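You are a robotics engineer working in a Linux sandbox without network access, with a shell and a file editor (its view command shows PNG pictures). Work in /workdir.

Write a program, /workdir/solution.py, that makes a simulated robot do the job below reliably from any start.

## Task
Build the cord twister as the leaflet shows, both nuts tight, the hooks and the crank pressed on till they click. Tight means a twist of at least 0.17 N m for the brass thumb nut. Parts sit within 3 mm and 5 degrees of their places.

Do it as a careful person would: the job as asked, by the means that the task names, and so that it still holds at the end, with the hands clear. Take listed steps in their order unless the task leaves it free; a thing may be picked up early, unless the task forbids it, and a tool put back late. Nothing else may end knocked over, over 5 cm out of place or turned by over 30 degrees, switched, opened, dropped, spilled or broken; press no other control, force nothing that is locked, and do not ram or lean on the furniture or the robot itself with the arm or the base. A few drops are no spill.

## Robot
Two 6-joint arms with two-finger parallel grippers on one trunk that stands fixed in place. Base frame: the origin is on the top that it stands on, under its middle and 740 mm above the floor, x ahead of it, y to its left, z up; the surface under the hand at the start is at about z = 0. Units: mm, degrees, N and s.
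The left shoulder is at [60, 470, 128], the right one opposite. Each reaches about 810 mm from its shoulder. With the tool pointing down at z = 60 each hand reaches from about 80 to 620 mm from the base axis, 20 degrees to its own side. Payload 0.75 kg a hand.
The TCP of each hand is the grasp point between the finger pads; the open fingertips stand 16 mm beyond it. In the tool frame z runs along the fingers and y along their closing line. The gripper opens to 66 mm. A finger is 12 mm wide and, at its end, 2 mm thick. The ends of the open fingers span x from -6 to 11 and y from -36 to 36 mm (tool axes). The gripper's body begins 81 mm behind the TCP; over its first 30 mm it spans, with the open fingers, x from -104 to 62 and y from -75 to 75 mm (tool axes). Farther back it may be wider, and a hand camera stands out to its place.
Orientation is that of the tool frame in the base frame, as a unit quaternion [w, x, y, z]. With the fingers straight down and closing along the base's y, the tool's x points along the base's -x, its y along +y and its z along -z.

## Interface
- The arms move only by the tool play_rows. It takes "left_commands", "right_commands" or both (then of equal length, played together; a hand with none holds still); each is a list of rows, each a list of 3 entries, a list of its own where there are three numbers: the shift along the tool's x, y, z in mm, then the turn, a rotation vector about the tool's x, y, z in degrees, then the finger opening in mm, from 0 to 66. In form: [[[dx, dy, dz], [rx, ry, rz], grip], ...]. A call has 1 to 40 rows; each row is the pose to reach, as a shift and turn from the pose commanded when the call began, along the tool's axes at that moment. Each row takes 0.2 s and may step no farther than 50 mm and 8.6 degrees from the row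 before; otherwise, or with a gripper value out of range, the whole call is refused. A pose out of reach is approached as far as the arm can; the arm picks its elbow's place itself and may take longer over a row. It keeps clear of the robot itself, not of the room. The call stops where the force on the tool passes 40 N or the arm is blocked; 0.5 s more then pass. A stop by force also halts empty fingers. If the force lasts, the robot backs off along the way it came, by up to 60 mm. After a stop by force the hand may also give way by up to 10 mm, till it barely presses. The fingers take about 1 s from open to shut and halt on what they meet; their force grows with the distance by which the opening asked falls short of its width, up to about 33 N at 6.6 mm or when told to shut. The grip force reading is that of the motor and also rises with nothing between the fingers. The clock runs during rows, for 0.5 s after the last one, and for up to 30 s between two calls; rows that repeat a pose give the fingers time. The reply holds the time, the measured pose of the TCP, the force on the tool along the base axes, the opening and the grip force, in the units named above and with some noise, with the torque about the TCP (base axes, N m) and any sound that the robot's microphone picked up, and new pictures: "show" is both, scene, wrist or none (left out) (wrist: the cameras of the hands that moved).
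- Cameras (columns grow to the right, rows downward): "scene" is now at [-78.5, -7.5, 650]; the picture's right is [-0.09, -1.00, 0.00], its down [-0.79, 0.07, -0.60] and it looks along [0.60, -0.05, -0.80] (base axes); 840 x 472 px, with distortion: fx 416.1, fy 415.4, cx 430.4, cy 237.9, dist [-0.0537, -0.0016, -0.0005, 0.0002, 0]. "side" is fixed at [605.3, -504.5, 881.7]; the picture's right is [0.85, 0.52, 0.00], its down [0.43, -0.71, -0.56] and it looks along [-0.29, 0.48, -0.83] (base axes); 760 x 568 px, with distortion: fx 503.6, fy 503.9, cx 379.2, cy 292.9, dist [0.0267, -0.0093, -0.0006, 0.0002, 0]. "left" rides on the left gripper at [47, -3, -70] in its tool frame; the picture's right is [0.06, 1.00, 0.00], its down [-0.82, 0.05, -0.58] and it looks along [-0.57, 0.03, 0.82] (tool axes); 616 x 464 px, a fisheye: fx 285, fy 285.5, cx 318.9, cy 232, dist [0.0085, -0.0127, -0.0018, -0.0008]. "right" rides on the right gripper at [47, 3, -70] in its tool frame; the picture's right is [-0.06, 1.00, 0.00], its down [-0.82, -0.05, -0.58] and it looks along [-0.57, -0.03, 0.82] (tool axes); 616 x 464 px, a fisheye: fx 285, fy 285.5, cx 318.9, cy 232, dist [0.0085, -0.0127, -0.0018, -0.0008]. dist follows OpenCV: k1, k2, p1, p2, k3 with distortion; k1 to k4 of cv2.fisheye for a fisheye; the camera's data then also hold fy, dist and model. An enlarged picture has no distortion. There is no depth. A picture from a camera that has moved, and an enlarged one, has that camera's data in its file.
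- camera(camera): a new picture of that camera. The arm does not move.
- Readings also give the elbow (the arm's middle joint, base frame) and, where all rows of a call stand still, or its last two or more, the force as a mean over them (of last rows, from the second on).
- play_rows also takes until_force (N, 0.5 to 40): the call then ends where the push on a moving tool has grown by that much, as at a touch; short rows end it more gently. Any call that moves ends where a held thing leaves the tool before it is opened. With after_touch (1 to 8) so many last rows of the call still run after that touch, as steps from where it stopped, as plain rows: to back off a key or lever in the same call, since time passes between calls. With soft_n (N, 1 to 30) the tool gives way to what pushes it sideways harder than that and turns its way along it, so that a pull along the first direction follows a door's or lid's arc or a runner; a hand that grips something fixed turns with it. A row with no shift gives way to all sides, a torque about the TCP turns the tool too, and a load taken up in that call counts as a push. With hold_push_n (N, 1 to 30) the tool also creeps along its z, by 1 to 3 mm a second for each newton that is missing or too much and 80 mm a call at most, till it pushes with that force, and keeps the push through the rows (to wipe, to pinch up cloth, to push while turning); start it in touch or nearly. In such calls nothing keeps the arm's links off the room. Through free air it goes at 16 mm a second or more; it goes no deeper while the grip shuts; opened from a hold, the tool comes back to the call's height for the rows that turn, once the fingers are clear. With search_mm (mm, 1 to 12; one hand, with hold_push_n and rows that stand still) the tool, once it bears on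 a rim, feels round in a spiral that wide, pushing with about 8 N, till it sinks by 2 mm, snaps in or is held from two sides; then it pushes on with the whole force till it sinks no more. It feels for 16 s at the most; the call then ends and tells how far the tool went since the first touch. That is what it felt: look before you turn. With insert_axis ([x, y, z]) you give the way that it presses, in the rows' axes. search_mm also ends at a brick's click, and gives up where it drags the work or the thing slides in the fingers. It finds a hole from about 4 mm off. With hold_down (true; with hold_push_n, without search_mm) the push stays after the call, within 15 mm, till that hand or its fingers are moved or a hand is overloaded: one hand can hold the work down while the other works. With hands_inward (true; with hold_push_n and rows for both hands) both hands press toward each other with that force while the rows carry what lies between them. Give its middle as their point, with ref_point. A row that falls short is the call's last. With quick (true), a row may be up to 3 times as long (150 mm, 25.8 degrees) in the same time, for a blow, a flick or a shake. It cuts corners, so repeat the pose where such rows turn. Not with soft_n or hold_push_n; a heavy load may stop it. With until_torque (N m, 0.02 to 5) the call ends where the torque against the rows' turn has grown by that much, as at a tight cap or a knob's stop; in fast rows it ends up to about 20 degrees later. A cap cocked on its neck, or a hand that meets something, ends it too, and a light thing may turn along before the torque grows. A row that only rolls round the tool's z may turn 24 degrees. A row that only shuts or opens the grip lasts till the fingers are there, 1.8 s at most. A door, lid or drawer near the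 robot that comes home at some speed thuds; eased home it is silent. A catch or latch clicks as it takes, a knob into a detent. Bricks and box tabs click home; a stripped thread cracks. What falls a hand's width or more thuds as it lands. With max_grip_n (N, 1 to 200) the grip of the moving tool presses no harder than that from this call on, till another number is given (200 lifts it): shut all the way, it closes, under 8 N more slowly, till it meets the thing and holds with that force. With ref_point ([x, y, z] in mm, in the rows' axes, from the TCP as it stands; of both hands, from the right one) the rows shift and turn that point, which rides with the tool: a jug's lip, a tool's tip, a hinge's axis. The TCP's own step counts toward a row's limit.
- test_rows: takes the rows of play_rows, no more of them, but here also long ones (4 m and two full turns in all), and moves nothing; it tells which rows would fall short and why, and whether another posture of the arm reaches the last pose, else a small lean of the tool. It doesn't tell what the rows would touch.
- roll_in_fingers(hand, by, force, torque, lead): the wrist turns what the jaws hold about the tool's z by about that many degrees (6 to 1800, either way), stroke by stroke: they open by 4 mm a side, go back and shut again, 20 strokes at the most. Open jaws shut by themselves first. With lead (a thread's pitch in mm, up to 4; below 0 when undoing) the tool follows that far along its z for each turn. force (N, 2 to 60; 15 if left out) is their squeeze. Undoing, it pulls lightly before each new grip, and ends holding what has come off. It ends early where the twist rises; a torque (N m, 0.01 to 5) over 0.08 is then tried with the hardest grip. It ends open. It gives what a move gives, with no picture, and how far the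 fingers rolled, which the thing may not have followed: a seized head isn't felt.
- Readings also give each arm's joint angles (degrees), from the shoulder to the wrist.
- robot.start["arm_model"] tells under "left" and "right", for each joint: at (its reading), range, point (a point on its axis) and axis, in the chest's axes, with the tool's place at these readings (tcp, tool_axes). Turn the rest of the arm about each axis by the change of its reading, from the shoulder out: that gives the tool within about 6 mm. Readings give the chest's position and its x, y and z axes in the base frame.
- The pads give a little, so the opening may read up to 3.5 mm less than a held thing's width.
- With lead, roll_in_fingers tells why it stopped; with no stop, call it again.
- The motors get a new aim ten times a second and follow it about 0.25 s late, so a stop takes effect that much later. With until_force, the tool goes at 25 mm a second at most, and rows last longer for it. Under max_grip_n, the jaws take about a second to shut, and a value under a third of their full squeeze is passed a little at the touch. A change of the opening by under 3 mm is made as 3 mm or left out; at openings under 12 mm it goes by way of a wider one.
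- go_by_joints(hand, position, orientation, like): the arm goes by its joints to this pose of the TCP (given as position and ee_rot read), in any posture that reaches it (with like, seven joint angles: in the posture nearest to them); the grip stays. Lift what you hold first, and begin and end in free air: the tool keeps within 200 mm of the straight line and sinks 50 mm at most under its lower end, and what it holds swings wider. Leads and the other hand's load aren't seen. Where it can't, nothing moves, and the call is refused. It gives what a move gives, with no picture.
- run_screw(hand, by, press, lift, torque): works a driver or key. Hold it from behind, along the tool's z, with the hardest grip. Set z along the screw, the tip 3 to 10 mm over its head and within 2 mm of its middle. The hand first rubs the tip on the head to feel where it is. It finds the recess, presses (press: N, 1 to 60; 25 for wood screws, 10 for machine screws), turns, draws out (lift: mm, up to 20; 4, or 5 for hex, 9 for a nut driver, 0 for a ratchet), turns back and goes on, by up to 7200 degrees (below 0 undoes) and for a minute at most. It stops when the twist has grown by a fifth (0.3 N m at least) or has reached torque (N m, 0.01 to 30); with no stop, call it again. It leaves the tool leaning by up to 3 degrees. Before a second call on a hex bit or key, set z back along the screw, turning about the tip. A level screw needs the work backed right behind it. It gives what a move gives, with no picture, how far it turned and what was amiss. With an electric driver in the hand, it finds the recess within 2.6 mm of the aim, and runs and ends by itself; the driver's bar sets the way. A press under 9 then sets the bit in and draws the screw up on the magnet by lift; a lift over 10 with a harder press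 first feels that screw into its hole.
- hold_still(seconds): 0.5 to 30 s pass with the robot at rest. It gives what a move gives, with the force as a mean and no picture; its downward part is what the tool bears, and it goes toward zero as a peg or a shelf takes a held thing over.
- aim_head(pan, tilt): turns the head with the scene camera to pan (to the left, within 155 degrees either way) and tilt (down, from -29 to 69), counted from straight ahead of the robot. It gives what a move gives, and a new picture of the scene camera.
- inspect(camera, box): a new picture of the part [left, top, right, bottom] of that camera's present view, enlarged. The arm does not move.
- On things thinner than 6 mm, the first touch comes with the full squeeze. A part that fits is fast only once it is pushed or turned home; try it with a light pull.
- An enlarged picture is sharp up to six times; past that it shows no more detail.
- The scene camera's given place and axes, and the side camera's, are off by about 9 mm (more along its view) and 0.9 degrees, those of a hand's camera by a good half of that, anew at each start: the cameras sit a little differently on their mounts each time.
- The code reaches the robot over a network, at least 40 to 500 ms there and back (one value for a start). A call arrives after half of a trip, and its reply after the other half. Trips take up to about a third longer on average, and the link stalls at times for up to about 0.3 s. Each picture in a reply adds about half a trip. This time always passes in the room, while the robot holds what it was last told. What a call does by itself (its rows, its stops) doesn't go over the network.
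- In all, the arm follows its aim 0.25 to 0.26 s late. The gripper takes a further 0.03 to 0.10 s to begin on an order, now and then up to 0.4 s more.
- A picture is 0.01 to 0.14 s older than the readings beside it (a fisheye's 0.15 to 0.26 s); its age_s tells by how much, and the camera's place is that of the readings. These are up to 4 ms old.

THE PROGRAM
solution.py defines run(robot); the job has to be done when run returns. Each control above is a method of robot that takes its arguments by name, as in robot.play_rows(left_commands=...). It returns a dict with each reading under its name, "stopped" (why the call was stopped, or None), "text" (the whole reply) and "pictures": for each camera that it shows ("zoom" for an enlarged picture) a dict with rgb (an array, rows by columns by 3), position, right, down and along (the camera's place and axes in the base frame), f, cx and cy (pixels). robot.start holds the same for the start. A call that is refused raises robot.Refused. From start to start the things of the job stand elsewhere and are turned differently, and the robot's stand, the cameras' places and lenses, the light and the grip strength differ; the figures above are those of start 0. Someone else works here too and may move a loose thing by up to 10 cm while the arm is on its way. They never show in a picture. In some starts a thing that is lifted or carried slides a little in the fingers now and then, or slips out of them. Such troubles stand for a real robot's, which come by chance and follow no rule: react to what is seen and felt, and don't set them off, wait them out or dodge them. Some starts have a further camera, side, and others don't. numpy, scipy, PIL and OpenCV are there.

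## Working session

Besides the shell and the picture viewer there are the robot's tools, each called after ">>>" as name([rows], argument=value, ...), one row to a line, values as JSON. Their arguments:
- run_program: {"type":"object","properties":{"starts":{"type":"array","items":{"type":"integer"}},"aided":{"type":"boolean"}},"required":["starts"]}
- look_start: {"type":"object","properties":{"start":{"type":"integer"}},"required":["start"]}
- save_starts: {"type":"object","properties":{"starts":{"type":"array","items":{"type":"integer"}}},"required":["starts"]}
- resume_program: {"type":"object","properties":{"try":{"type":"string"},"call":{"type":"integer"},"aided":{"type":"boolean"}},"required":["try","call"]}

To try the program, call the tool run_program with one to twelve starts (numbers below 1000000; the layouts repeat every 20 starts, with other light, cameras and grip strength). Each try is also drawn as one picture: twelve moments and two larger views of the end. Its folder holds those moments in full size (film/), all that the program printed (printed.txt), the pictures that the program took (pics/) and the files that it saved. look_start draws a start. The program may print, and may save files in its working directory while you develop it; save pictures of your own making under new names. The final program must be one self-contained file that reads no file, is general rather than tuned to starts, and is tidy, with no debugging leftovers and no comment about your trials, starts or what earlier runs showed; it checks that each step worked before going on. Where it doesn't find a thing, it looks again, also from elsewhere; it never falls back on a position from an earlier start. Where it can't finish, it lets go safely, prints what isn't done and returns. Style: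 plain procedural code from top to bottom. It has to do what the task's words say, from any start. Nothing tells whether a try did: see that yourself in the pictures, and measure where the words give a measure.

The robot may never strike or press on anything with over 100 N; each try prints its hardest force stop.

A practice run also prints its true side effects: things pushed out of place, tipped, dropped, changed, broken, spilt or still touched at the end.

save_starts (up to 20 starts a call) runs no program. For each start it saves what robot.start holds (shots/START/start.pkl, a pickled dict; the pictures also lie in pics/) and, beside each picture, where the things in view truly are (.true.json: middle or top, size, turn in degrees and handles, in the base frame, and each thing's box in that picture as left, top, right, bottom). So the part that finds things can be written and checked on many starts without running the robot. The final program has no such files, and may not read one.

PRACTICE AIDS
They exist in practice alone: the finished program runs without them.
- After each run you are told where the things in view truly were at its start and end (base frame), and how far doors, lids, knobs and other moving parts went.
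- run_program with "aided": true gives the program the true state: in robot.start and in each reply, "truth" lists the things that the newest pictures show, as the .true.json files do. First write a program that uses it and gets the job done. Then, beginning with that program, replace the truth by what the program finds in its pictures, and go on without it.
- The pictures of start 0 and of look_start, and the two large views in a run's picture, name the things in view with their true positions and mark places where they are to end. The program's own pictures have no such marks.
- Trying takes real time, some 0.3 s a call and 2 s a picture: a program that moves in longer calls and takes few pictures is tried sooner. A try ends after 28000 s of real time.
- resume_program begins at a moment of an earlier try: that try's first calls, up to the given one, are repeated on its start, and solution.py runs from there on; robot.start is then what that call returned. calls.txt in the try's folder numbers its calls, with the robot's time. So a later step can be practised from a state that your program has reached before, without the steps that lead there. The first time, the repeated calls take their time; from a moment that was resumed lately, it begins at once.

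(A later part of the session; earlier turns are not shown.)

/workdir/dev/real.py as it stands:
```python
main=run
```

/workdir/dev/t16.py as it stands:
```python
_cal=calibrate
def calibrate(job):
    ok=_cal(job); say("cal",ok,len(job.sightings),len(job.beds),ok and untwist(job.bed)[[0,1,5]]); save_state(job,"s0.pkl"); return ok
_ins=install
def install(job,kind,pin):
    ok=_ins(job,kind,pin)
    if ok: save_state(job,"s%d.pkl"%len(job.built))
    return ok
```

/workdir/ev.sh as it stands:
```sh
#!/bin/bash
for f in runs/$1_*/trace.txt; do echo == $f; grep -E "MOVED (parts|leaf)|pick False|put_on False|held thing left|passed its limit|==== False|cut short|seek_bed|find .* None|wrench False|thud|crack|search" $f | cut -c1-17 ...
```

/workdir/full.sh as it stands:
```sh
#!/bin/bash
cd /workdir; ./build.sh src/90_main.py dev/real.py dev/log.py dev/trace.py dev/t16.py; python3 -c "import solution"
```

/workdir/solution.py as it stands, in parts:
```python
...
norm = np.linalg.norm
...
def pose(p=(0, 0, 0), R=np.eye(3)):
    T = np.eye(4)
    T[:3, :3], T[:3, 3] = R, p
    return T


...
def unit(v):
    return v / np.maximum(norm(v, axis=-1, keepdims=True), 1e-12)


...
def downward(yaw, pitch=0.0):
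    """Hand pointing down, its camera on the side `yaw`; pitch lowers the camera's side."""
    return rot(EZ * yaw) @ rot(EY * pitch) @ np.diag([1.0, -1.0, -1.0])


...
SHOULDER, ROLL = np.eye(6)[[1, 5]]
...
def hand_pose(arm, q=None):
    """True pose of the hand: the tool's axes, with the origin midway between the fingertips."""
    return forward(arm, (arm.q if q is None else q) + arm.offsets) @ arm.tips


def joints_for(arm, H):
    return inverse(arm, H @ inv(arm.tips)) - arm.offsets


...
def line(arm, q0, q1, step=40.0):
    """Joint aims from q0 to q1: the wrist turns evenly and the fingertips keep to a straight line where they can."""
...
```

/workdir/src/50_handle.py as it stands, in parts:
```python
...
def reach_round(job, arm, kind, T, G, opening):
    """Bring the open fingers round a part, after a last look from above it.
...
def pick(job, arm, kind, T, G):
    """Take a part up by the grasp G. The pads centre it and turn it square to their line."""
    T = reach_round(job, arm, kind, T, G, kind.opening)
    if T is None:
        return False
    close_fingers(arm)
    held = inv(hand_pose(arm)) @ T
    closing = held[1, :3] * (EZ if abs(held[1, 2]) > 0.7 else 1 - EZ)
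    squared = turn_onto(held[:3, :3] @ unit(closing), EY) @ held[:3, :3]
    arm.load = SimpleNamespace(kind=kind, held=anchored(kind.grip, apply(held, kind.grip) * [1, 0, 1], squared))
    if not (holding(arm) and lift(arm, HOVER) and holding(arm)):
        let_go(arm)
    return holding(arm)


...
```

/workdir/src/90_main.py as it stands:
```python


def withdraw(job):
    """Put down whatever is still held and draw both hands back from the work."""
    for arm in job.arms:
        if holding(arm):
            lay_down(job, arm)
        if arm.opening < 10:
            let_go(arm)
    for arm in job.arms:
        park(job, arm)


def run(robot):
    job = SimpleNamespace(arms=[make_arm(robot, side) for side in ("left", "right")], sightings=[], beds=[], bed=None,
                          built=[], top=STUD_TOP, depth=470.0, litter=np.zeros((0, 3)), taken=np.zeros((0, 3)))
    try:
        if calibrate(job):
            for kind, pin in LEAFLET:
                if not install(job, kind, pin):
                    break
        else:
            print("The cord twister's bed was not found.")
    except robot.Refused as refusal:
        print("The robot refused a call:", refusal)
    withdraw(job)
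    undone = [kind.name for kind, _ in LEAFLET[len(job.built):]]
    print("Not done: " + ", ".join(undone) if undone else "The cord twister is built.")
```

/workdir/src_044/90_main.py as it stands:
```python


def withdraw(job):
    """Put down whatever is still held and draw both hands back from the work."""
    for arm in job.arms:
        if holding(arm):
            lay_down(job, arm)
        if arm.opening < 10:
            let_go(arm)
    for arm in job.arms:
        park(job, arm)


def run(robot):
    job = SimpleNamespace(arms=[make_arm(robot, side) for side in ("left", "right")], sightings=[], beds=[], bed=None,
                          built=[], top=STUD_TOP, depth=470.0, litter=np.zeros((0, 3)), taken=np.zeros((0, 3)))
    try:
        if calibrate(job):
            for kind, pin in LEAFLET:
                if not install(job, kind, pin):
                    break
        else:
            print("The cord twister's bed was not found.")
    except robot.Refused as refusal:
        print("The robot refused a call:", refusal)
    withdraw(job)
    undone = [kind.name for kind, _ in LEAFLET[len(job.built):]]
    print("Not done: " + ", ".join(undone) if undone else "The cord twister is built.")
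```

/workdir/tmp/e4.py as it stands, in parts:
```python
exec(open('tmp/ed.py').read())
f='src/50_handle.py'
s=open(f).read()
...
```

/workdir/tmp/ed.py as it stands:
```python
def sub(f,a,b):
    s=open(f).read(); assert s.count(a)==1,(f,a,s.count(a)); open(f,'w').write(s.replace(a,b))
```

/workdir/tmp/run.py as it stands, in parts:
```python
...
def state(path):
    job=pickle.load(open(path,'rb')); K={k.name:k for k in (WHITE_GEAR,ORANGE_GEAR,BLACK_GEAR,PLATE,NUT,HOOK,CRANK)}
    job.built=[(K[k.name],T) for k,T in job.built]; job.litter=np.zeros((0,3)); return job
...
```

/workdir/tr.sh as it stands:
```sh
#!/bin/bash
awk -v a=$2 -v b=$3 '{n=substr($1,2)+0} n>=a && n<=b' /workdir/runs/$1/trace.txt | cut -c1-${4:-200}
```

>>> run_program(starts=[95,81,82,84,86,88,90,91,96,99], aided=true)

```text
start 95: the program ran to its end; ended at 2081 s after 1030 calls; force stops 0; side effects: none; picture: runs/045_start95/film.png
truly, at the start (base frame, mm): cord twister bed middle [348.0, 8.0, 26.0], turned 154.0 degrees; plain white gear middle [454.0, 266.0, 12.0], turned -107.0 degrees; plain white gear middle [343.0, 198.0, 12.0], turned 95.0 degrees; orange hook gear middle [456.0, 448.0, 21.0], turned 171.0 degrees; orange hook gear middle [426.0, 185.0, 21.0], turned 84.0 degrees; orange hook gear middle [428.0, 364.0, 23.0], turned -70.0 degrees; large black gear middle [332.0, 411.0, 23.0], turned 67.0 degrees; cover plate middle [322.0, -342.0, 17.0], turned -13.0 degrees; brass thumb nut middle [518.0, -286.0, 7.0], turned -140.0 degrees; brass thumb nut middle [317.0, -218.0, 13.0], turned -93.0 degrees; red hook middle [323.0, -260.0, 14.0], turned 82.0 degrees; red hook middle [318.0, -145.0, 8.0], turned -21.0 degrees; red hook middle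 [395.0, -174.0, 14.0], turned 44.0 degrees; black crank middle [262.0, -219.0, 14.0], turned 110.0 degrees; leaflet middle [620.0, 29.0, 133.0], turned -91.0 degrees; parts board middle [338.0, -273.0, 10.0], turned -103.0 degrees
truly, at the end (base frame, mm): cord twister bed middle [347.0, 6.0, 26.0], turned 151.0 degrees; plain white gear middle [333.0, 14.0, 24.0], turned -103.0 degrees; plain white gear middle [386.0, -15.0, 24.0], turned -12.0 degrees; orange hook gear middle [360.0, -1.0, 35.0], turned 60.0 degrees; orange hook gear middle [413.0, 1.0, 35.0], turned 56.0 degrees; orange hook gear middle [387.0, -45.0, 35.0], turned -116.0 degrees; large black gear middle [300.0, 32.0, 35.0], turned 11.0 degrees; cover plate middle [344.0, 9.0, 34.0], turned 151.0 degrees; brass thumb nut middle [440.0, -45.0, 44.0], turned -179.0 degrees; brass thumb nut middle [247.0, 61.0, 44.0], turned -111.0 degrees; red hook middle [387.0, -45.0, 60.0], turned -155.0 degrees; red hook middle [360.0, 0.0, 60.0], turned 84.0 degrees; red hook middle [413.0, 1.0, 60.0], turned 74.0 degrees; black crank middle [303.0, 46.0, 60.0], turned 79.0 degrees; parts board middle [355.0, 313.0, 7.0], turned -88.0 degrees; parts board middle [335.0, -282.0, 10.0], turned -101.0 degrees
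The cord twister is built.

start 81: the program ran to its end; ended at 2382 s after 1069 calls; force stops 0; side effects: none; picture: runs/045_start81/film.png
truly, at the start (base frame, mm): cord twister bed middle [376.0, 97.0, 26.0], turned -90.0 degrees; plain white gear middle [338.0, 393.0, 12.0], turned -58.0 degrees; plain white gear middle [413.0, 354.0, 12.0], turned -169.0 degrees; orange hook gear middle [476.0, 486.0, 23.0], turned 94.0 degrees; orange hook gear middle [412.0, 473.0, 23.0], turned 140.0 degrees; orange hook gear middle [345.0, 474.0, 23.0], turned 41.0 degrees; large black gear middle [303.0, 313.0, 23.0], turned 165.0 degrees; cover plate middle [365.0, -285.0, 17.0], turned 0.0 degrees; brass thumb nut middle [377.0, -207.0, 13.0], turned -23.0 degrees; brass thumb nut middle [331.0, -128.0, 13.0], turned -99.0 degrees; red hook middle [432.0, -89.0, 8.0], turned -51.0 degrees; red hook middle [371.0, -141.0, 14.0], turned 88.0 degrees; red hook middle [366.0, -83.0, 8.0], turned 92.0 degrees; black crank middle [287.0, -85.0, 11.0], turned -29.0 degrees; parts board middle [365.0, -215.0, 10.0], turned -90.0 degrees; parts board middle [365.0, 375.0, 7.0], turned -90.0 degrees
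truly, at the end (base frame, mm): cord twister bed middle [368.0, 95.0, 26.0], turned -92.0 degrees; plain white gear middle [370.0, 139.0, 24.0], turned -78.0 degrees; plain white gear middle [367.0, 79.0, 24.0], turned 133.0 degrees; orange hook gear middle [344.0, 156.0, 35.0], turned 57.0 degrees; orange hook gear middle [397.0, 154.0, 35.0], turned 146.0 degrees; orange hook gear middle [369.0, 110.0, 35.0], turned -62.0 degrees; large black gear middle [366.0, 41.0, 35.0], turned 128.0 degrees; cover plate middle [369.0, 92.0, 34.0], turned -93.0 degrees; brass thumb nut middle [372.0, 201.0, 44.0], turned -16.0 degrees; brass thumb nut middle [363.0, -19.0, 44.0], turned -123.0 degrees; red hook middle [344.0, 156.0, 60.0], turned -180.0 degrees; red hook middle [397.0, 154.0, 60.0], turned 157.0 degrees; red hook middle [369.0, 110.0, 60.0], turned 129.0 degrees; black crank middle [355.0, 32.0, 60.0], turned -139.0 degrees; parts board middle [365.0, 375.0, 7.0], turned -90.0 degrees; yellow t-shirt middle [362.0, 691.0, 32.0], its own corners (two of the hem, then the upper outer ends) [[441.0, 695.0, 1.0], [369.0, 687.0, 1.0], [313.0, 789.0, 1.0], [417.0, 614.0, 1.0]], the middle of its top edge [278.0, 714.0, 5.0], 20% lying open
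The cord twister is built.

start 82: the program ran to its end; ended at 2156 s after 1015 calls; force stops 0; side effects: none; picture: runs/045_start82/film.png
truly, at the start (base frame, mm): cord twister bed middle [275.0, 29.0, 26.0], turned -105.0 degrees; plain white gear middle [433.0, 313.0, 12.0], turned -53.0 degrees; plain white gear middle [266.0, 234.0, 12.0], turned 75.0 degrees; orange hook gear middle [316.0, 326.0, 23.0], turned -140.0 degrees; orange hook gear middle [411.0, 207.0, 23.0], turned -170.0 degrees; orange hook gear middle [375.0, 343.0, 23.0], turned -101.0 degrees; large black gear middle [255.0, 398.0, 23.0], turned 27.0 degrees; cover plate middle [301.0, -343.0, 17.0], turned -2.0 degrees; brass thumb nut middle [297.0, -266.0, 13.0], turned -108.0 degrees; brass thumb nut middle [354.0, -149.0, 11.0], turned -175.0 degrees; red hook middle [459.0, -203.0, 8.0], turned -168.0 degrees; red hook middle [420.0, -272.0, 14.0], turned 7.0 degrees; red hook middle [284.0, -178.0, 14.0], turned 45.0 degrees; black crank middle [179.0, -199.0, 16.0], turned 147.0 degrees; parts board middle [315.0, 325.0, 7.0], turned -90.0 degrees; parts board middle [303.0, -273.0, 10.0], turned -92.0 degrees
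truly, at the end (base frame, mm): cord twister bed middle [272.0, 30.0, 26.0], turned -105.0 degrees; plain white gear middle [267.0, 15.0, 24.0], turned 0.0 degrees; plain white gear middle [283.0, 73.0, 24.0], turned 31.0 degrees; orange hook gear middle [275.0, 44.0, 35.0], turned 165.0 degrees; orange hook gear middle [262.0, 95.0, 35.0], turned -164.0 degrees; orange hook gear middle [313.0, 81.0, 35.0], turned -76.0 degrees; large black gear middle [258.0, -22.0, 35.0], turned -23.0 degrees; cover plate middle [270.0, 26.0, 34.0], turned -105.0 degrees; brass thumb nut middle [243.0, -81.0, 44.0], turned -140.0 degrees; brass thumb nut middle [299.0, 132.0, 44.0], turned -146.0 degrees; red hook middle [275.0, 44.0, 60.0], turned -139.0 degrees; red hook middle [312.0, 81.0, 60.0], turned -164.0 degrees; red hook middle [262.0, 95.0, 60.0], turned 94.0 degrees; black crank middle [265.0, -34.0, 60.0], turned -58.0 degrees; parts board middle [315.0, 325.0, 7.0], turned -90.0 degrees; yellow t-shirt middle [312.0, 641.0, 32.0], its own corners (two of the hem, then the upper outer ends) [[391.0, 645.0, 1.0], [319.0, 637.0, 1.0], [263.0, 739.0, 1.0], [367.0, 564.0, 1.0]], the middle of its top edge [228.0, 664.0, 5.0], 20% lying open
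The cord twister is built.

start 84: the program ran to its end; ended at 2226 s after 1138 calls; force stops 1, the hardest at 42 N; side effects: none; picture: runs/045_start84/film.png
truly, at the start (base frame, mm): cord twister bed middle [316.0, 38.0, 26.0], turned 172.0 degrees; plain white gear middle [382.0, 186.0, 12.0], turned -95.0 degrees; plain white gear middle [332.0, 211.0, 12.0], turned -7.0 degrees; orange hook gear middle [345.0, 403.0, 21.0], turned -89.0 degrees; orange hook gear middle [434.0, 187.0, 23.0], turned -164.0 degrees; orange hook gear middle [519.0, 410.0, 17.0], turned 89.0 degrees; large black gear middle [333.0, 287.0, 23.0], turned -31.0 degrees; cover plate middle [365.0, -385.0, 17.0], turned 0.0 degrees; brass thumb nut middle [460.0, -290.0, 13.0], turned -90.0 degrees; brass thumb nut middle [463.0, -181.0, 7.0], turned -155.0 degrees; red hook middle [316.0, -307.0, 14.0], turned 76.0 degrees; red hook middle [417.0, -313.0, 14.0], turned 93.0 degrees; red hook middle [373.0, -288.0, 14.0], turned -61.0 degrees; black crank middle [176.0, -225.0, 8.0], turned -157.0 degrees; parts board middle [365.0, -315.0, 10.0], turned -90.0 degrees; parts board middle [365.0, 275.0, 7.0], turned -90.0 degrees
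truly, at the end (base frame, mm): cord twister bed middle [316.0, 44.0, 26.0], turned 172.0 degrees; plain white gear middle [300.0, 46.0, 24.0], turned -113.0 degrees; plain white gear middle [360.0, 38.0, 24.0], turned -23.0 degrees; orange hook gear middle [379.0, 62.0, 35.0], turned -128.0 degrees; orange hook gear middle [372.0, 10.0, 35.0], turned -127.0 degrees; orange hook gear middle [330.0, 42.0, 35.0], turned 83.0 degrees; large black gear middle [263.0, 52.0, 35.0], turned -69.0 degrees; cover plate middle [313.0, 45.0, 34.0], turned 172.0 degrees; brass thumb nut middle [421.0, 29.0, 44.0], turned -146.0 degrees; brass thumb nut middle [203.0, 60.0, 44.0], turned 175.0 degrees; red hook middle [379.0, 62.0, 60.0], turned 153.0 degrees; red hook middle [372.0, 9.0, 60.0], turned -70.0 degrees; red hook middle [330.0, 42.0, 60.0], turned 92.0 degrees; black crank middle [256.0, 39.0, 60.0], turned -116.0 degrees; yellow t-shirt middle [362.0, 591.0, 32.0], its own corners (two of the hem, then the upper outer ends) [[441.0, 595.0, 1.0], [369.0, 587.0, 1.0], [313.0, 689.0, 1.0], [417.0, 514.0, 1.0]], the middle of its top edge [278.0, 614.0, 5.0], 20% lying open; parts board middle [365.0, -315.0, 10.0], turned -90.0 degrees
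The cord twister is built.

start 86: the program ran to its end; ended at 2031 s after 993 calls; force stops 0; side effects: none; picture: runs/045_start86/film.png
truly, at the start (base frame, mm): cord twister bed middle [313.0, 45.0, 26.0], turned -158.0 degrees; plain white gear middle [418.0, 310.0, 12.0], turned 147.0 degrees; plain white gear middle [383.0, 230.0, 12.0], turned -144.0 degrees; orange hook gear middle [304.0, 304.0, 23.0], turned 132.0 degrees; orange hook gear middle [443.0, 230.0, 23.0], turned -92.0 degrees; orange hook gear middle [465.0, 378.0, 23.0], turned 37.0 degrees; large black gear middle [301.0, 410.0, 23.0], turned -63.0 degrees; cover plate middle [352.0, -342.0, 17.0], turned 0.0 degrees; brass thumb nut middle [323.0, -272.0, 13.0], turned 171.0 degrees; brass thumb nut middle [503.0, -221.0, 9.0], turned -95.0 degrees; red hook middle [445.0, -150.0, 8.0], turned 15.0 degrees; red hook middle [433.0, -196.0, 14.0], turned -30.0 degrees; red hook middle [514.0, -291.0, 8.0], turned -46.0 degrees; black crank middle [225.0, -221.0, 16.0], turned -135.0 degrees; parts board middle [352.0, -272.0, 10.0], turned -90.0 degrees; parts board middle [360.0, 308.0, 7.0], turned -92.0 degrees
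truly, at the end (base frame, mm): cord twister bed middle [310.0, 50.0, 26.0], turned -158.0 degrees; plain white gear middle [352.0, 66.0, 24.0], turned 157.0 degrees; plain white gear middle [295.0, 44.0, 24.0], turned 157.0 degrees; orange hook gear middle [324.0, 56.0, 35.0], turned 171.0 degrees; orange hook gear middle [356.0, 97.0, 35.0], turned -128.0 degrees; orange hook gear middle [376.0, 48.0, 35.0], turned -38.0 degrees; large black gear middle [260.0, 30.0, 35.0], turned -117.0 degrees; cover plate middle [307.0, 50.0, 34.0], turned -158.0 degrees; brass thumb nut middle [204.0, 7.0, 44.0], turned 142.0 degrees; brass thumb nut middle [408.0, 89.0, 44.0], turned -14.0 degrees; red hook middle [324.0, 56.0, 60.0], turned 97.0 degrees; red hook middle [356.0, 97.0, 60.0], turned 88.0 degrees; red hook middle [376.0, 48.0, 60.0], turned -167.0 degrees; black crank middle [260.0, 16.0, 60.0], turned -92.0 degrees; parts board middle [359.0, 309.0, 7.0], turned -92.0 degrees; yellow t-shirt middle [362.0, 641.0, 32.0], its own corners (two of the hem, then the upper outer ends) [[441.0, 646.0, 1.0], [369.0, 637.0, 1.0], [312.0, 739.0, 1.0], [417.0, 564.0, 1.0]], the middle of its top edge [278.0, 664.0, 5.0], 20% lying open
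The cord twister is built.

start 88: the program ran to its end; ended at 2328 s after 1070 calls; force stops 0; side effects: none; picture: runs/045_start88/film.png
truly, at the start (base frame, mm): cord twister bed middle [264.0, -11.0, 26.0], turned -17.0 degrees; plain white gear middle [418.0, 402.0, 10.0], turned 0.0 degrees; plain white gear middle [382.0, 172.0, 12.0], turned 17.0 degrees; orange hook gear middle [400.0, 350.0, 23.0], turned -90.0 degrees; orange hook gear middle [271.0, 284.0, 23.0], turned 19.0 degrees; orange hook gear middle [378.0, 282.0, 23.0], turned -30.0 degrees; large black gear middle [283.0, 349.0, 23.0], turned 18.0 degrees; cover plate middle [315.0, -385.0, 17.0], turned 0.0 degrees; brass thumb nut middle [430.0, -248.0, 13.0], turned -23.0 degrees; brass thumb nut middle [274.0, -201.0, 13.0], turned 30.0 degrees; red hook middle [300.0, -314.0, 14.0], turned -166.0 degrees; red hook middle [332.0, -194.0, 14.0], turned -31.0 degrees; red hook middle [312.0, -276.0, 14.0], turned 74.0 degrees; black crank middle [54.0, -189.0, 8.0], turned -162.0 degrees; parts board middle [315.0, 275.0, 7.0], turned -90.0 degrees; parts board middle [315.0, -315.0, 10.0], turned -90.0 degrees
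truly, at the end (base frame, mm): cord twister bed middle [263.0, -11.0, 26.0], turned -20.0 degrees; plain white gear middle [278.0, -17.0, 24.0], turned -95.0 degrees; plain white gear middle [220.0, 4.0, 24.0], turned 26.0 degrees; orange hook gear middle [215.0, 34.0, 35.0], turned -139.0 degrees; orange hook gear middle [249.0, -6.0, 35.0], turned 9.0 degrees; orange hook gear middle [197.0, -15.0, 35.0], turned -110.0 degrees; large black gear middle [313.0, -29.0, 35.0], turned -19.0 degrees; cover plate middle [267.0, -13.0, 34.0], turned -20.0 degrees; brass thumb nut middle [163.0, 25.0, 44.0], turned -42.0 degrees; brass thumb nut middle [370.0, -49.0, 44.0], turned 26.0 degrees; red hook middle [215.0, 34.0, 60.0], turned 176.0 degrees; red hook middle [197.0, -15.0, 60.0], turned -119.0 degrees; red hook middle [249.0, -6.0, 60.0], turned -149.0 degrees; black crank middle [325.0, -37.0, 60.0], turned -38.0 degrees; yellow t-shirt middle [312.0, 591.0, 32.0], its own corners (two of the hem, then the upper outer ends) [[391.0, 595.0, 1.0], [319.0, 587.0, 1.0], [263.0, 689.0, 1.0], [367.0, 514.0, 1.0]], the middle of its top edge [228.0, 614.0, 5.0], 20% lying open; parts board middle [315.0, -315.0, 10.0], turned -90.0 degrees
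The cord twister is built.

start 90: the program ran to its end; ended at 2208 s after 1094 calls; force stops 0; side effects: none; picture: runs/045_start90/film.png
truly, at the start (base frame, mm): cord twister bed middle [280.0, -13.0, 26.0], turned -36.0 degrees; plain white gear middle [392.0, 403.0, 10.0], turned -167.0 degrees; plain white gear middle [342.0, 227.0, 12.0], turned -179.0 degrees; orange hook gear middle [409.0, 330.0, 23.0], turned 25.0 degrees; orange hook gear middle [287.0, 220.0, 23.0], turned 27.0 degrees; orange hook gear middle [418.0, 213.0, 23.0], turned 12.0 degrees; large black gear middle [267.0, 339.0, 23.0], turned 87.0 degrees; cover plate middle [315.0, -385.0, 17.0], turned 0.0 degrees; brass thumb nut middle [431.0, -182.0, 7.0], turned -156.0 degrees; brass thumb nut middle [263.0, -241.0, 13.0], turned -155.0 degrees; red hook middle [270.0, -280.0, 14.0], turned 139.0 degrees; red hook middle [442.0, -251.0, 14.0], turned 37.0 degrees; red hook middle [375.0, -244.0, 14.0], turned 78.0 degrees; black crank middle [231.0, -297.0, 14.0], turned 157.0 degrees; parts board middle [315.0, 275.0, 7.0], turned -90.0 degrees; parts board middle [315.0, -315.0, 10.0], turned -90.0 degrees
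truly, at the end (base frame, mm): cord twister bed middle [280.0, -13.0, 26.0], turned -39.0 degrees; plain white gear middle [292.0, -24.0, 24.0], turned 25.0 degrees; plain white gear middle [245.0, 15.0, 24.0], turned -176.0 degrees; orange hook gear middle [250.0, 45.0, 35.0], turned -7.0 degrees; orange hook gear middle [268.0, -4.0, 35.0], turned 56.0 degrees; orange hook gear middle [216.0, 4.0, 35.0], turned -67.0 degrees; large black gear middle [321.0, -47.0, 35.0], turned 71.0 degrees; cover plate middle [283.0, -16.0, 34.0], turned -39.0 degrees; brass thumb nut middle [197.0, 53.0, 44.0], turned 132.0 degrees; brass thumb nut middle [368.0, -85.0, 44.0], turned -154.0 degrees; red hook middle [268.0, -4.0, 60.0], turned -107.0 degrees; red hook middle [216.0, 4.0, 60.0], turned 59.0 degrees; red hook middle [250.0, 45.0, 60.0], turned -110.0 degrees; black crank middle [333.0, -56.0, 60.0], turned -39.0 degrees; yellow t-shirt middle [312.0, 591.0, 32.0], its own corners (two of the hem, then the upper outer ends) [[391.0, 595.0, 1.0], [319.0, 587.0, 1.0], [263.0, 689.0, 1.0], [367.0, 514.0, 1.0]], the middle of its top edge [228.0, 614.0, 5.0], 20% lying open; parts board middle [313.0, -317.0, 10.0], turned -90.0 degrees
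The cord twister is built.

start 91: the program ran to its end; ended at 2102 s after 1071 calls; force stops 0; side effects: none; picture: runs/045_start91/film.png
truly, at the start (base frame, mm): cord twister bed middle [319.0, 57.0, 26.0], turned 174.0 degrees; plain white gear middle [387.0, 244.0, 10.0], turned 52.0 degrees; plain white gear middle [325.0, 243.0, 10.0], turned -3.0 degrees; orange hook gear middle [342.0, 431.0, 23.0], turned -138.0 degrees; orange hook gear middle [305.0, 339.0, 23.0], turned -36.0 degrees; orange hook gear middle [444.0, 332.0, 23.0], turned 91.0 degrees; large black gear middle [480.0, 511.0, 21.0], turned 178.0 degrees; cover plate middle [365.0, -285.0, 17.0], turned 0.0 degrees; brass thumb nut middle [393.0, -98.0, 13.0], turned 14.0 degrees; brass thumb nut middle [356.0, -207.0, 13.0], turned 59.0 degrees; red hook middle [354.0, -166.0, 14.0], turned -125.0 degrees; red hook middle [344.0, -85.0, 8.0], turned -28.0 degrees; red hook middle [339.0, -133.0, 14.0], turned -56.0 degrees; black crank middle [199.0, -139.0, 8.0], turned 10.0 degrees; parts board middle [365.0, 375.0, 7.0], turned -90.0 degrees; parts board middle [365.0, -215.0, 10.0], turned -90.0 degrees
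truly, at the end (base frame, mm): cord twister bed middle [318.0, 63.0, 26.0], turned 176.0 degrees; plain white gear middle [302.0, 64.0, 24.0], turned 71.0 degrees; plain white gear middle [362.0, 60.0, 24.0], turned -83.0 degrees; orange hook gear middle [380.0, 85.0, 35.0], turned 116.0 degrees; orange hook gear middle [333.0, 62.0, 35.0], turned -3.0 degrees; orange hook gear middle [376.0, 32.0, 35.0], turned 2.0 degrees; large black gear middle [264.0, 68.0, 35.0], turned 34.0 degrees; cover plate middle [314.0, 64.0, 34.0], turned 175.0 degrees; brass thumb nut middle [204.0, 72.0, 44.0], turned 32.0 degrees; brass thumb nut middle [423.0, 55.0, 44.0], turned -48.0 degrees; red hook middle [380.0, 85.0, 60.0], turned 155.0 degrees; red hook middle [333.0, 62.0, 60.0], turned 101.0 degrees; red hook middle [376.0, 32.0, 60.0], turned 176.0 degrees; black crank middle [256.0, 56.0, 60.0], turned -124.0 degrees; parts board middle [365.0, 375.0, 7.0], turned -90.0 degrees; yellow t-shirt middle [362.0, 691.0, 32.0], its own corners (two of the hem, then the upper outer ends) [[441.0, 695.0, 1.0], [369.0, 687.0, 1.0], [313.0, 789.0, 1.0], [417.0, 614.0, 1.0]], the middle of its top edge [278.0, 714.0, 5.0], 20% lying open
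The cord twister is built.

start 96: the program ran to its end; ended at 1967 s after 1037 calls; force stops 0; side effects: none; picture: runs/045_start96/film.png
truly, at the start (base frame, mm): cord twister bed middle [309.0, 32.0, 26.0], turned -1.0 degrees; plain white gear middle [359.0, 351.0, 12.0], turned -169.0 degrees; plain white gear middle [408.0, 503.0, 10.0], turned -83.0 degrees; orange hook gear middle [250.0, 353.0, 23.0], turned -23.0 degrees; orange hook gear middle [377.0, 271.0, 23.0], turned -163.0 degrees; orange hook gear middle [435.0, 242.0, 20.0], turned -179.0 degrees; large black gear middle [309.0, 244.0, 21.0], turned 38.0 degrees; cover plate middle [282.0, -298.0, 17.0], turned -1.0 degrees; brass thumb nut middle [275.0, -181.0, 13.0], turned -161.0 degrees; brass thumb nut middle [363.0, -211.0, 13.0], turned -27.0 degrees; red hook middle [484.0, -171.0, 8.0], turned -79.0 degrees; red hook middle [388.0, -123.0, 14.0], turned -116.0 degrees; red hook middle [402.0, -198.0, 14.0], turned 101.0 degrees; black crank middle [165.0, -108.0, 16.0], turned -147.0 degrees; parts board middle [283.0, -228.0, 10.0], turned -91.0 degrees; leaflet middle [570.0, 80.0, 133.0], turned -90.0 degrees
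truly, at the end (base frame, mm): cord twister bed middle [307.0, 39.0, 26.0], turned 0.0 degrees; plain white gear middle [262.0, 38.0, 24.0], turned 75.0 degrees; plain white gear middle [323.0, 39.0, 24.0], turned 163.0 degrees; orange hook gear middle [293.0, 39.0, 35.0], turned 1.0 degrees; orange hook gear middle [247.0, 12.0, 35.0], turned 120.0 degrees; orange hook gear middle [247.0, 65.0, 35.0], turned -150.0 degrees; large black gear middle [361.0, 39.0, 35.0], turned 80.0 degrees; cover plate middle [312.0, 38.0, 34.0], turned 0.0 degrees; brass thumb nut middle [421.0, 39.0, 44.0], turned 95.0 degrees; brass thumb nut middle [201.0, 39.0, 44.0], turned -8.0 degrees; red hook middle [293.0, 39.0, 60.0], turned -134.0 degrees; red hook middle [247.0, 12.0, 60.0], turned 150.0 degrees; red hook middle [247.0, 65.0, 60.0], turned -144.0 degrees; black crank middle [351.0, 29.0, 60.0], turned -137.0 degrees; parts board middle [315.0, 375.0, 7.0], turned -90.0 degrees; parts board middle [284.0, -228.0, 10.0], turned -91.0 degrees
The cord twister is built.

start 99: the program ran to its end; ended at 2257 s after 1060 calls; force stops 0; side effects: none; picture: runs/045_start99/film.png
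truly, at the start (base frame, mm): cord twister bed middle [317.0, 0.0, 26.0], turned 165.0 degrees; plain white gear middle [300.0, 405.0, 12.0], turned -58.0 degrees; plain white gear middle [317.0, 296.0, 12.0], turned 130.0 degrees; orange hook gear middle [467.0, 458.0, 23.0], turned -143.0 degrees; orange hook gear middle [471.0, 332.0, 23.0], turned -141.0 degrees; orange hook gear middle [381.0, 210.0, 20.0], turned -67.0 degrees; large black gear middle [377.0, 459.0, 23.0], turned 170.0 degrees; cover plate middle [367.0, -341.0, 17.0], turned 1.0 degrees; brass thumb nut middle [429.0, -133.0, 7.0], turned -36.0 degrees; brass thumb nut middle [515.0, -247.0, 9.0], turned 77.0 degrees; red hook middle [355.0, -262.0, 14.0], turned -62.0 degrees; red hook middle [476.0, -96.0, 8.0], turned 85.0 degrees; red hook middle [365.0, -139.0, 10.0], turned 177.0 degrees; black crank middle [260.0, -216.0, 14.0], turned 29.0 degrees; parts board middle [360.0, 346.0, 7.0], turned -93.0 degrees; parts board middle [366.0, -271.0, 10.0], turned -89.0 degrees
truly, at the end (base frame, mm): cord twister bed middle [315.0, -1.0, 26.0], turned 161.0 degrees; plain white gear middle [300.0, 4.0, 24.0], turned -123.0 degrees; plain white gear middle [358.0, -15.0, 24.0], turned 87.0 degrees; orange hook gear middle [329.0, -5.0, 35.0], turned -168.0 degrees; orange hook gear middle [364.0, -45.0, 35.0], turned 102.0 degrees; orange hook gear middle [381.0, 5.0, 35.0], turned 41.0 degrees; large black gear middle [265.0, 16.0, 35.0], turned 100.0 degrees; cover plate middle [313.0, 1.0, 34.0], turned 161.0 degrees; brass thumb nut middle [416.0, -35.0, 44.0], turned -89.0 degrees; brass thumb nut middle [207.0, 36.0, 44.0], turned 33.0 degrees; red hook middle [329.0, -5.0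, 60.0], turned 75.0 degrees; red hook middle [364.0, -45.0, 60.0], turned -54.0 degrees; red hook middle [381.0, 5.0, 60.0], turned -83.0 degrees; black crank middle [260.0, 3.0, 60.0], turned -110.0 degrees; parts board middle [360.0, 346.0, 7.0], turned -93.0 degrees; yellow t-shirt middle [362.0, 641.0, 32.0], its own corners (two of the hem, then the upper outer ends) [[441.0, 646.0, 1.0], [369.0, 637.0, 1.0], [312.0, 739.0, 1.0], [417.0, 564.0, 1.0]], the middle of its top edge [278.0, 664.0, 5.0], 20% lying open
The cord twister is built.
```

```bash
cd /workdir && ./ev.sh 045; echo; grep -c ">> lag" runs/044_*/trace.txt runs/045_*/trace.txt | tr '\n' ' '; echo; grep -h "lower False" runs/045_*/trace.txt | awk '{print $NF}' | sort -n | tr '\n' ' '
```

```text
== runs/045_start81/trace.txt
[121 213]  pick False w48.3
[531 1286]  wrench False [0.11, 0.21, 0.18, 0.18, 0.17, 0.18, 0.13, 0.12, 0.08, 0.04, 0.06, 0.11, 0.18, 0.2] w 22.0 ([373.0, 203.0, 44.0], -10.0, 0)
== runs/045_start82/trace.txt
[699 1832]  !! MOVED parts board [ 1.  2. -2.]
== runs/045_start84/trace.txt
[1016 2343]  put_on False
[1042 2385]        >> play_rows stopped in row 9 (left hand): the force on the tool passed its limit at 42 N (the readings are from after the stop); the commanded pose is
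[1042 2385]        >> cut short left [ 27.  -3. 133.  -2.  48.  89.] [-0.1 -3.1 -0.8  0.1  0.8 -0.2]
[1043 2386]  pick False w30.7
[1072 2437]  !! MOVED parts board [ 4. -1.  0.]
== runs/045_start86/trace.txt
== runs/045_start88/trace.txt
== runs/045_start90/trace.txt
[712 1688]   !! MOVED parts board [-1. -3.  0.]
[714 1690]  pick False w32.4
== runs/045_start91/trace.txt
[977 2191]  pick False w29.8
== runs/045_start95/trace.txt
[125 196]  pick False w48.2
[516 1117]  wrench False [0.1, 0.01, 0.05, 0.03, -0.01, -0.01, 0.14, 0.08, 0.12, 0.14, 0.18, 0.2, 0.21, 0.26] w 22.3 ([440.0, -45.0, 44.0], -174.0, 0)
[877 2009]   !! MOVED parts board [-1. -2.  2.]
[941 2176]     !! MOVED parts board [-1. -6.  2.]
== runs/045_start96/trace.txt
[860 1986]      >> play_rows stopped in row 2 (left hand): the held thing left the tool; the commanded pose is now the measured one
== runs/045_start99/trace.txt
[588 1313]   !! MOVED parts board [-3. -1.  0.]
[1012 2356]   !! MOVED parts board [-3. -2.  2.]

runs/044_start1378/trace.txt:12 runs/044_start80/trace.txt:15 runs/044_start83/trace.txt:17 runs/044_start85/trace.txt:32 runs/044_start87/trace.txt:16 runs/044_start89/trace.txt:19 runs/044_start92/trace.txt:21 runs/044_start95/trace.txt:22 runs/044_start97/trace.txt:32 runs/044_start98/trace.txt:29 runs/045_start81/trace.txt:1 runs/045_start82/trace.txt:9 runs/045_start84/trace.txt:8 runs/045_start86/trace.txt:8 runs/045_start88/trace.txt:4 runs/045_start90/trace.txt:4 runs/045_start91/trace.txt:3 runs/045_start95/trace.txt:7 runs/045_start96/trace.txt:7 runs/045_start99/trace.txt:7 
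2.6 2.7 2.7 2.9 2.9 2.9 2.9 2.9 3.0 3.2 3.2 3.4 3.4 3.5 3.8 3.9 3.9 4.0 4.0 4.2 4.2 4.2 4.4 4.4 5.1 5.7 5.8 9.4 16.4 
```

```bash
cd /workdir; rm -rf src_045; cp -r src src_045; ./tr.sh 045_start84 985 1100 190; echo ======; ./tr.sh 045_start96 845 890 190; echo =====; ./tr.sh 045_start90 700 730 190; echo ====; ./tr.sh 045_start91 965 990 190
```

```text
[989 2232]   reach_round s0.81 n101 moved [ 0.9  0.8 -0.4] grip-in-hand [ 2.2  0.7 -2.1] F[  0.8 -12.8  -2. ]
[991 2235]   lift True 19.2 left load lag [ 0.   0.6  0.7 -0.2 -0.5 -0. ]
[991 2235]  pick True w13.3
[995 2245]      >> lag left [ 84.  12. 109. -60.  63.  69.] [-0.1 -1.9  0.3 -0.2 -0.3 -0.7]
[996 2248]   load s1.00 n44 [ 2.7  0.2 -2.1] turn [-0.8 -0.5 -0.8] [263.3  47.7  96.1] t3 h83 | err [ 0.3 -1.3 -0.7] true t3 y83.0
[1005 2267]   load s0.98 n43 [ 2.6  0.3 -2.1] turn [-0.2  0.   0.3] [263.3  47.2  70.4] t3 h82 | err [ 0.1 -1.  -0.3] true t2 y82.0
[1007 2269]   lower True off 1.8
[1008 2274]   press 5 [265.2  43.8  52.6] t3 h82 F[-1.2  1.5  7.5] 
[1009 2325]       >> play_rows the left tool went since the first touch: [5.0, 0.1, -3.2]
[1009 2325]   press 5 [270.5  44.1  49.2] t2 h82 F[-1.6  5.7  5.9] 
[1010 2328]   lift True 12.8 left load lag [-0.1  1.7  0.7  0.5 -0.6  0.4]
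[1016 2343]   load s0.98 n57 [3.1 0.4 1. ] turn [ -0.7 -19.6  -1.4] [263.1  59.1  80.4] t20 h-22 | err [-0.5 -1.9 -1.6] true t18 y-23.0
[1016 2343]  put_on False
[1020 2349]  free_spots [[278, 216], [290, 326], [170, 330], [346, 348], [308, 268]]
[1023 2355]  lower True off -2.4
[1024 2357]  press 4 [317.8 344.3  10.4] t63 h153 F[-0.8 -0.2  6.7] 
[1026 2360]  lift True 21.3 left empty lag [-0.2  1.2  0.8  0.  -0.4  0.3]
[1030 2364]  fit_part crank s0.93 n133 [316.4 345.   15.8] t89 h154 | err [ 0.3 -1.7  0.9] true t89 y-117.0
[1033 2369]   free_spots [[280, 216], [340, 206], [172, 334], [296, 274], [366, 348], [404, 214]]
[1033 2371]  plan_way HOLD19 22.2 left yaw64 pitch-0 q[ 27.  -1. 133.  -2.  47.  89.] RELAY to [260.1 255.   13.7] t90 h-106
[1042 2385]        >> play_rows stopped in row 9 (left hand): the force on the tool passed its limit at 42 N (the readings are from after the stop); the commanded pose is now the measured on
[1042 2385]        >> cut short left [ 27.  -3. 133.  -2.  48.  89.] [-0.1 -3.1 -0.8  0.1  0.8 -0.2]
[1043 2386]    lower False off 16.4
[1043 2386]   reach_round s0.86 n112 moved None grip-in-hand None F[ 4.1 -3.   1.9]
[1043 2386]  pick False w30.7
[1051 2399]   fit_part crank s0.94 n136 [317.2 344.9  17. ] t91 h155 | err [ 0.3 -1.3  0.4] true t89 y-117.0
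[1051 2399]  find crank [317.3 344.7  16.4] t90 h154
[1054 2406]   free_spots [[280, 216], [340, 206], [172, 334], [404, 208], [296, 274], [364, 348]]
[1054 2407]  plan_way 24.8 left yaw154 pitch-0 q[ 33.  -3. 137.  -2.  47.  -7.] RELAY to [260.2 255.   13.8] t90 h-106
[1064 2421]   reach_round s0.85 n97 moved [0.3 1.  0.1] grip-in-hand [-0.7  0.1 -3.5] F[ 1.7 -1.1 -3. ]
[1066 2424]   lift True 25.0 left load lag [ 0.   0.6  0.6 -0.  -0.2  0.3]
[1066 2424]  pick True w13.2
[1070 2433]  lower True off -2.1
[1071 2435]  press 4 [256.4 261.2  19.2] t93 h-106 F[0.  0.4 6.4] 
[1072 2437]  !! MOVED parts board [ 4. -1.  0.]
[1073 2438]  lift True 21.2 left empty lag [ 0.1  0.9  0.8 -0.1 -0.6  0.1]
[1077 2444]  fit_part crank s0.86 n124 [256.1 262.1  14.1] t84 h-106 | err [-0.2 -2.1  1. ] true t89 y-17.0
[1077 2444]  plan_way 11.9 right yaw254 pitch45 q[71. 58. 45.  5. 32. -0.]
[1083 2453]       >> lag right [71. 57. 41.  5. 37.  0.] [-0.5  1.2 -2.1 -0.2  1.5  0.3]
[1090 2466]    lower False off 3.4
[1090 2466]   reach_round s0.63 n66 moved [-1.6 -1.4  1.6] grip-in-hand [ 3.5 -0.8 -1.2] F[-1.8 -5.6 -2.7]
[1092 2468]   lift True 18.8 right load lag [-0.1  1.1 -0.4  0.2  0.2 -0.1]
[1092 2468]  pick True w13.0
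[1097 2476]   load s0.97 n36 [ 2.2  0.3 -2.1] turn [-2.4  6.7  2.8] [262.4  52.4  95.2] t7 h-116 | err [ 1.5 -2.5  1.9] true t5 y-115.0
[1097 2476]   bed s0.97 n102 [-0.   1.2  0.3 -0.1 -0.  -0.2]
======
[847 1965]  fit_part hook s0.76 n111 [245.   14.   43.5] t1 h61 | err [-2.1  2.3  1.8] true t0 y-147.0
[847 1965] bring ==== hook [-59.9 -26.2  43.5] t1 h61
[847 1965]  from_the_top left lean 0 [ 66.  31.  73.   4.  78. -38.]
[858 1978]  reach_round s0.83 n142 moved [-0.6 -0.3 -0.3] grip-in-hand [ 0.2  0.3 12.1] F[ 3.7 -9.5 -0.8]
[860 1986]      >> play_rows stopped in row 2 (left hand): the held thing left the tool; the commanded pose is now the measured one
[860 1986]  press 10 [244.3  14.9  66.5] F[-5.   8.9 -2.6] 
[861 1994]      >> play_rows heard: snap
[861 1994]  press 16 [245.8  10.3  62.9] F[ 0.8 -0.7 18.4] 
[864 2003]  lift True 8.4 left empty lag [ 0.3  1.4  1.9  0.  -1.4 -0.2]
[868 2007]  fit_part hook s0.71 n110 [244.8  14.1  42.1] t1 h66 | err [-2.2  2.3  1.4] true t0 y150.0
[868 2007] press_home ==== True
[868 2007] STATE s11.pkl at call 868
[876 2017]      >> lag right [77. -3. 91. -1. 93. 74.] [-0.2  2.  -0.5  0.2 -0.  -0.2]
[884 2030]   fit_part hook s0.83 n157 [ 500.8 -168.    10.5] t90 h-170 | err [-2.2 -0.5  2.4] true t90 y-79.0
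[884 2030]  find hook [ 500.7 -168.    10.6] t90 h-170
[884 2030]  plan_way 15.8 right yaw190 pitch45 q[ 44.  26. 110. -79.  22.  98.]
=====
[700 1666]   free_spots [[216, -152], [446, -152]]
[700 1668]  plan_way 24.7 right yaw168 pitch-0 q[ 34.  16. 109.   4.  56.  48.] RELAY to [ 211.6 -163.2   11. ] t90 h68
[711 1681]   reach_round s0.78 n137 moved [-0.2  0.7  0.2] grip-in-hand [-0.  -0.1 -2.3] F[ 1.8  1.8 -1.7]
[712 1688]   !! MOVED parts board [-1. -3.  0.]
[714 1690]   lift True 23.1 right empty lag [-0.   0.7  0.5  0.4 -0.3 -0.5]
[714 1690]  pick False w32.4
[721 1700]   fit_part hook s0.92 n131 [ 358.8 -246.5   14.4] t91 h-9 | err [ 2.9 -2.4 -0. ] true t92 y81.0
[721 1700]  find hook [ 358.7 -246.6   14.5] t90 h-9
[724 1705]   free_spots [[218, -154]]
[724 1708]  plan_way HOLD10.5 28.3 right yaw171 pitch-0 q[ 33.  20. 103.   1.  61.  46.] RELAY to [ 214.2 -165.4   11. ] t90 h71
====
[967 2175]       >> lag right [  48.    1.  136.   60.   36. -105.] [-0.7 -0.2 -0.1  1.8  0.4 -2.1]
[974 2184]    lower False off 5.7
[974 2184]   reach_round s0.83 n107 moved [-1.   0.5 -0.8] grip-in-hand [4.7 2.4 1. ] F[ 3.4  3.  -3.8]
[977 2191]   lift True 26.2 right empty lag [-0.1  0.2  0.6  0.5 -0.2 -0.6]
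[977 2191]  pick False w29.8
[986 2207]   fit_part crank s0.79 n105 [ 188.8 -113.    10.3] t100 h-85 | err [5.2 4.  1.1] true t89 y5.0
[986 2207]  find crank [ 189.  -113.5    8.1] t90 h-86
[989 2214]   free_spots [[252, -388], [312, -390], [178, -332], [192, -56], [360, -196], [420, -204]]
[989 2216]  plan_way HOLD16.6 29.1 right yaw-86 pitch-0 q[ 71.  16. 112.  -3.  55. -24.] RELAY to [ 284.2 -417.8   10.4] t90 h94
```

```bash
cd /workdir; python3 - <<'EOF'
import glob,re,numpy as np,collections
np.set_printoptions(precision=1,suppress=True,linewidth=150)
for run in ('036','038','044','045'):
    v=[];d=[];ns=0;n=0
    for f in sorted(glob.glob(f'runs/{run}_*/trace.txt')):
        ls=open(f).read().split('\n'); last=None
        for i,l in enumerate(ls):
            m=re.search(r'>> lag \w+ \[.*?\] \[(.*)\]',l)
            if m: v.append([float(x) for x in m.group(1).split()])
            if ' put_on ' in l:
                kind=[x for x in ls[i:i+12] if 'bring ====' in x or 'fit_part' in x][0]
                if 'hook' in kind or 'crank' in kind:
                    n+=1; ns+= any('first touch' in x for x in ls[i-3:i]) or 'False' in l
    v=np.array(v); print(run,len(v),'shoulder>1.8',(v[:,1]>1.8).sum(),'<-1.8',(v[:,1]<-1.8).sum(),'min',v.min(0),'max',v.max(0),'| hook/crank insertions',n,'searched',ns)
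EOF
./tr.sh 045_start84 940 992 170
```

```text
036 168 shoulder>1.8 36 <-1.8 2 min [-1.8 -3.  -2.4 -0.7 -3.8 -5.2] max [3.3 3.  6.6 6.  1.7 2.9] | hook/crank insertions 41 searched 9
038 179 shoulder>1.8 47 <-1.8 2 min [-1.9 -2.3 -4.2 -3.7 -3.4 -3.4] max [1.4 3.3 5.4 3.1 2.3 3.9] | hook/crank insertions 41 searched 14
044 215 shoulder>1.8 59 <-1.8 3 min [-1.4 -2.4 -5.4 -5.1 -3.6 -5.5] max [1.3 3.5 5.8 4.8 2.5 6.1] | hook/crank insertions 40 searched 12
045 58 shoulder>1.8 9 <-1.8 3 min [-1.6 -2.  -2.5 -2.7 -2.3 -4. ] max [0.7 2.9 3.1 4.2 1.5 3.2] | hook/crank insertions 41 searched 11
[940 2142]  lift True 8.8 left empty lag [ 0.   1.6  1.4  0.2 -1.  -0.6]
[944 2147]  fit_part hook s0.91 n136 [330.5  40.3  42.9] t1 h-2 | err [ 0.4 -1.6  1.2] true t0 y92.0
[944 2147] bring ==== hook [-14.9   0.1  42.9] t1 h-174
[944 2147]  from_the_top left lean 0 [59. 34. 68. -2. 78. 33.]
[954 2157]  reach_round s0.92 n157 moved [ 0.3  0.  -0.3] grip-in-hand [ 0.1  0.5 10.2] F[-1.9  1.3 -2.6]
[956 2166]  press 10 [332.6  37.3  63.7] F[ 2.5 -5.5 14.2] 
[957 2174]      >> play_rows heard: snap
[957 2174]  press 16 [332.7  36.4  62.7] F[-0.2  0.1 19.1] 
[960 2184]  lift True 8.9 left empty lag [-0.   1.6  1.3  0.1 -1.   0.3]
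[964 2188]  fit_part hook s0.91 n135 [330.9  40.6  41.4] t0 h-2 | err [ 0.8 -1.3  0.7] true t0 y92.0
[964 2188] press_home ==== True
[964 2188] STATE s12.pkl at call 964
[976 2209]   fit_part crank s0.92 n130 [ 196.8 -239.6    8.3] t87 h114 | err [-0.1 -1.9  0.2] true t89 y-157.0
[976 2209]  find crank [ 196.8 -239.9    9.1] t90 h113
[976 2209]  plan_way 9.5 left yaw113 pitch38 q[ 86.  58.  45. -19.  43. -28.]
[989 2232]   reach_round s0.81 n101 moved [ 0.9  0.8 -0.4] grip-in-hand [ 2.2  0.7 -2.1] F[  0.8 -12.8  -2. ]
[991 2235]   lift True 19.2 left load lag [ 0.   0.6  0.7 -0.2 -0.5 -0. ]
[991 2235]  pick True w13.3
```

```bash
cd /workdir && python3 - <<'EOF'
exec(open('tmp/ed.py').read())
sub('src/50_handle.py','''    """Take a part up by the grasp G. The pads centre it and turn it square to their line."""
    T = reach_round(job, arm, kind, T, G, kind.opening)
''','''    """Take a part up by the grasp G. The fingers open wider where the shoulder brings them down aslant.
    The pads centre the part and turn it square to their line."""
    slant = abs(G[:3, 1] @ unit(hand_pose(arm, joints_for(arm, G) + SHOULDER)[:3, 3] - G[:3, 3]))
    T = reach_round(job, arm, kind, T, G, max(kind.opening, kind.width + 8 + 24 * slant))
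''')
EOF
grep -n "width=" src/15_shapes.py | grep -o "width=[0-9.]*, opening=[0-9.]*"; grep -n -A4 "^SPARE_HOLDS" src/15_shapes.py; awk 'length>120' src/*.py; ./build.sh src/90_main.py; cat > tmp/sl.py <<'EOF'
from run import *
job=state('runs/045_start84/s12.pkl')
for arm in job.arms:
  for p,y in (((317,345*arm.sign,10),64*arm.sign),((317,345*arm.sign,10),154*arm.sign),((450,200*arm.sign,10),55*arm.sign)):
    G=pose(p,downward(y)); s=abs(G[:3, 1] @ unit(hand_pose(arm, joints_for(arm, G) + SHOULDER)[:3, 3] - G[:3, 3])); print(arm.side,p,y,round(s,2),round(8+24*s,1),norm(hand_pose(arm,joints_for(arm,G))[:3,3]-G[:3,3]).round(2))
EOF
./py tmp/sl.py; python3 -m pyflakes solution.py 2>&1 | head; python3 -c "import solution"; wc -l solution.py; grep -n "open(\|truth\|print(" solution.py; cp solution.py final_046.py; rm -rf src_046; cp -r src src_046
```

```text
width=32.2, opening=48
width=6.4, opening=26
width=6.4, opening=26
width=35.2, opening=54
width=22.7, opening=38
width=14.5, opening=30
width=13.6, opening=28
130:SPARE_HOLDS = {
131-    WHITE_GEAR.name: [((0, 0, 7.5), 1, WHITE_GEAR.lines, 32.2)],
132-    ORANGE_GEAR.name: [((0, 0, 27), 2, [], 6.4), ((0, 0, 6), 2, WHITE_GEAR.lines, 32.2)],
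133-    BLACK_GEAR.name: [((0, 0, 27), 2, [], 6.4),
134-                      ((0, 0, 6), 2, [rot(EZ * way) @ EY for way in range(0, 360, 20)], 47.5)],
left (317, 345, 10) 64 0.39 17.3 0.06
left (317, 345, 10) 154 0.0 8.1 0.02
left (450, 200, 10) 55 0.25 14.0 0.06
right (317, -345, 10) -64 0.38 17.2 0.1
right (317, -345, 10) -154 0.0 8.0 0.01
right (450, -200, 10) -55 0.25 13.9 0.1
python3.13: No module named pyflakes
1695 solution.py
1690:            print("The cord twister's bed was not found.")
1692:        print("The robot refused a call:", refusal)
1695:    print("Not done: " + ", ".join(undone) if undone else "The cord twister is built.")
```

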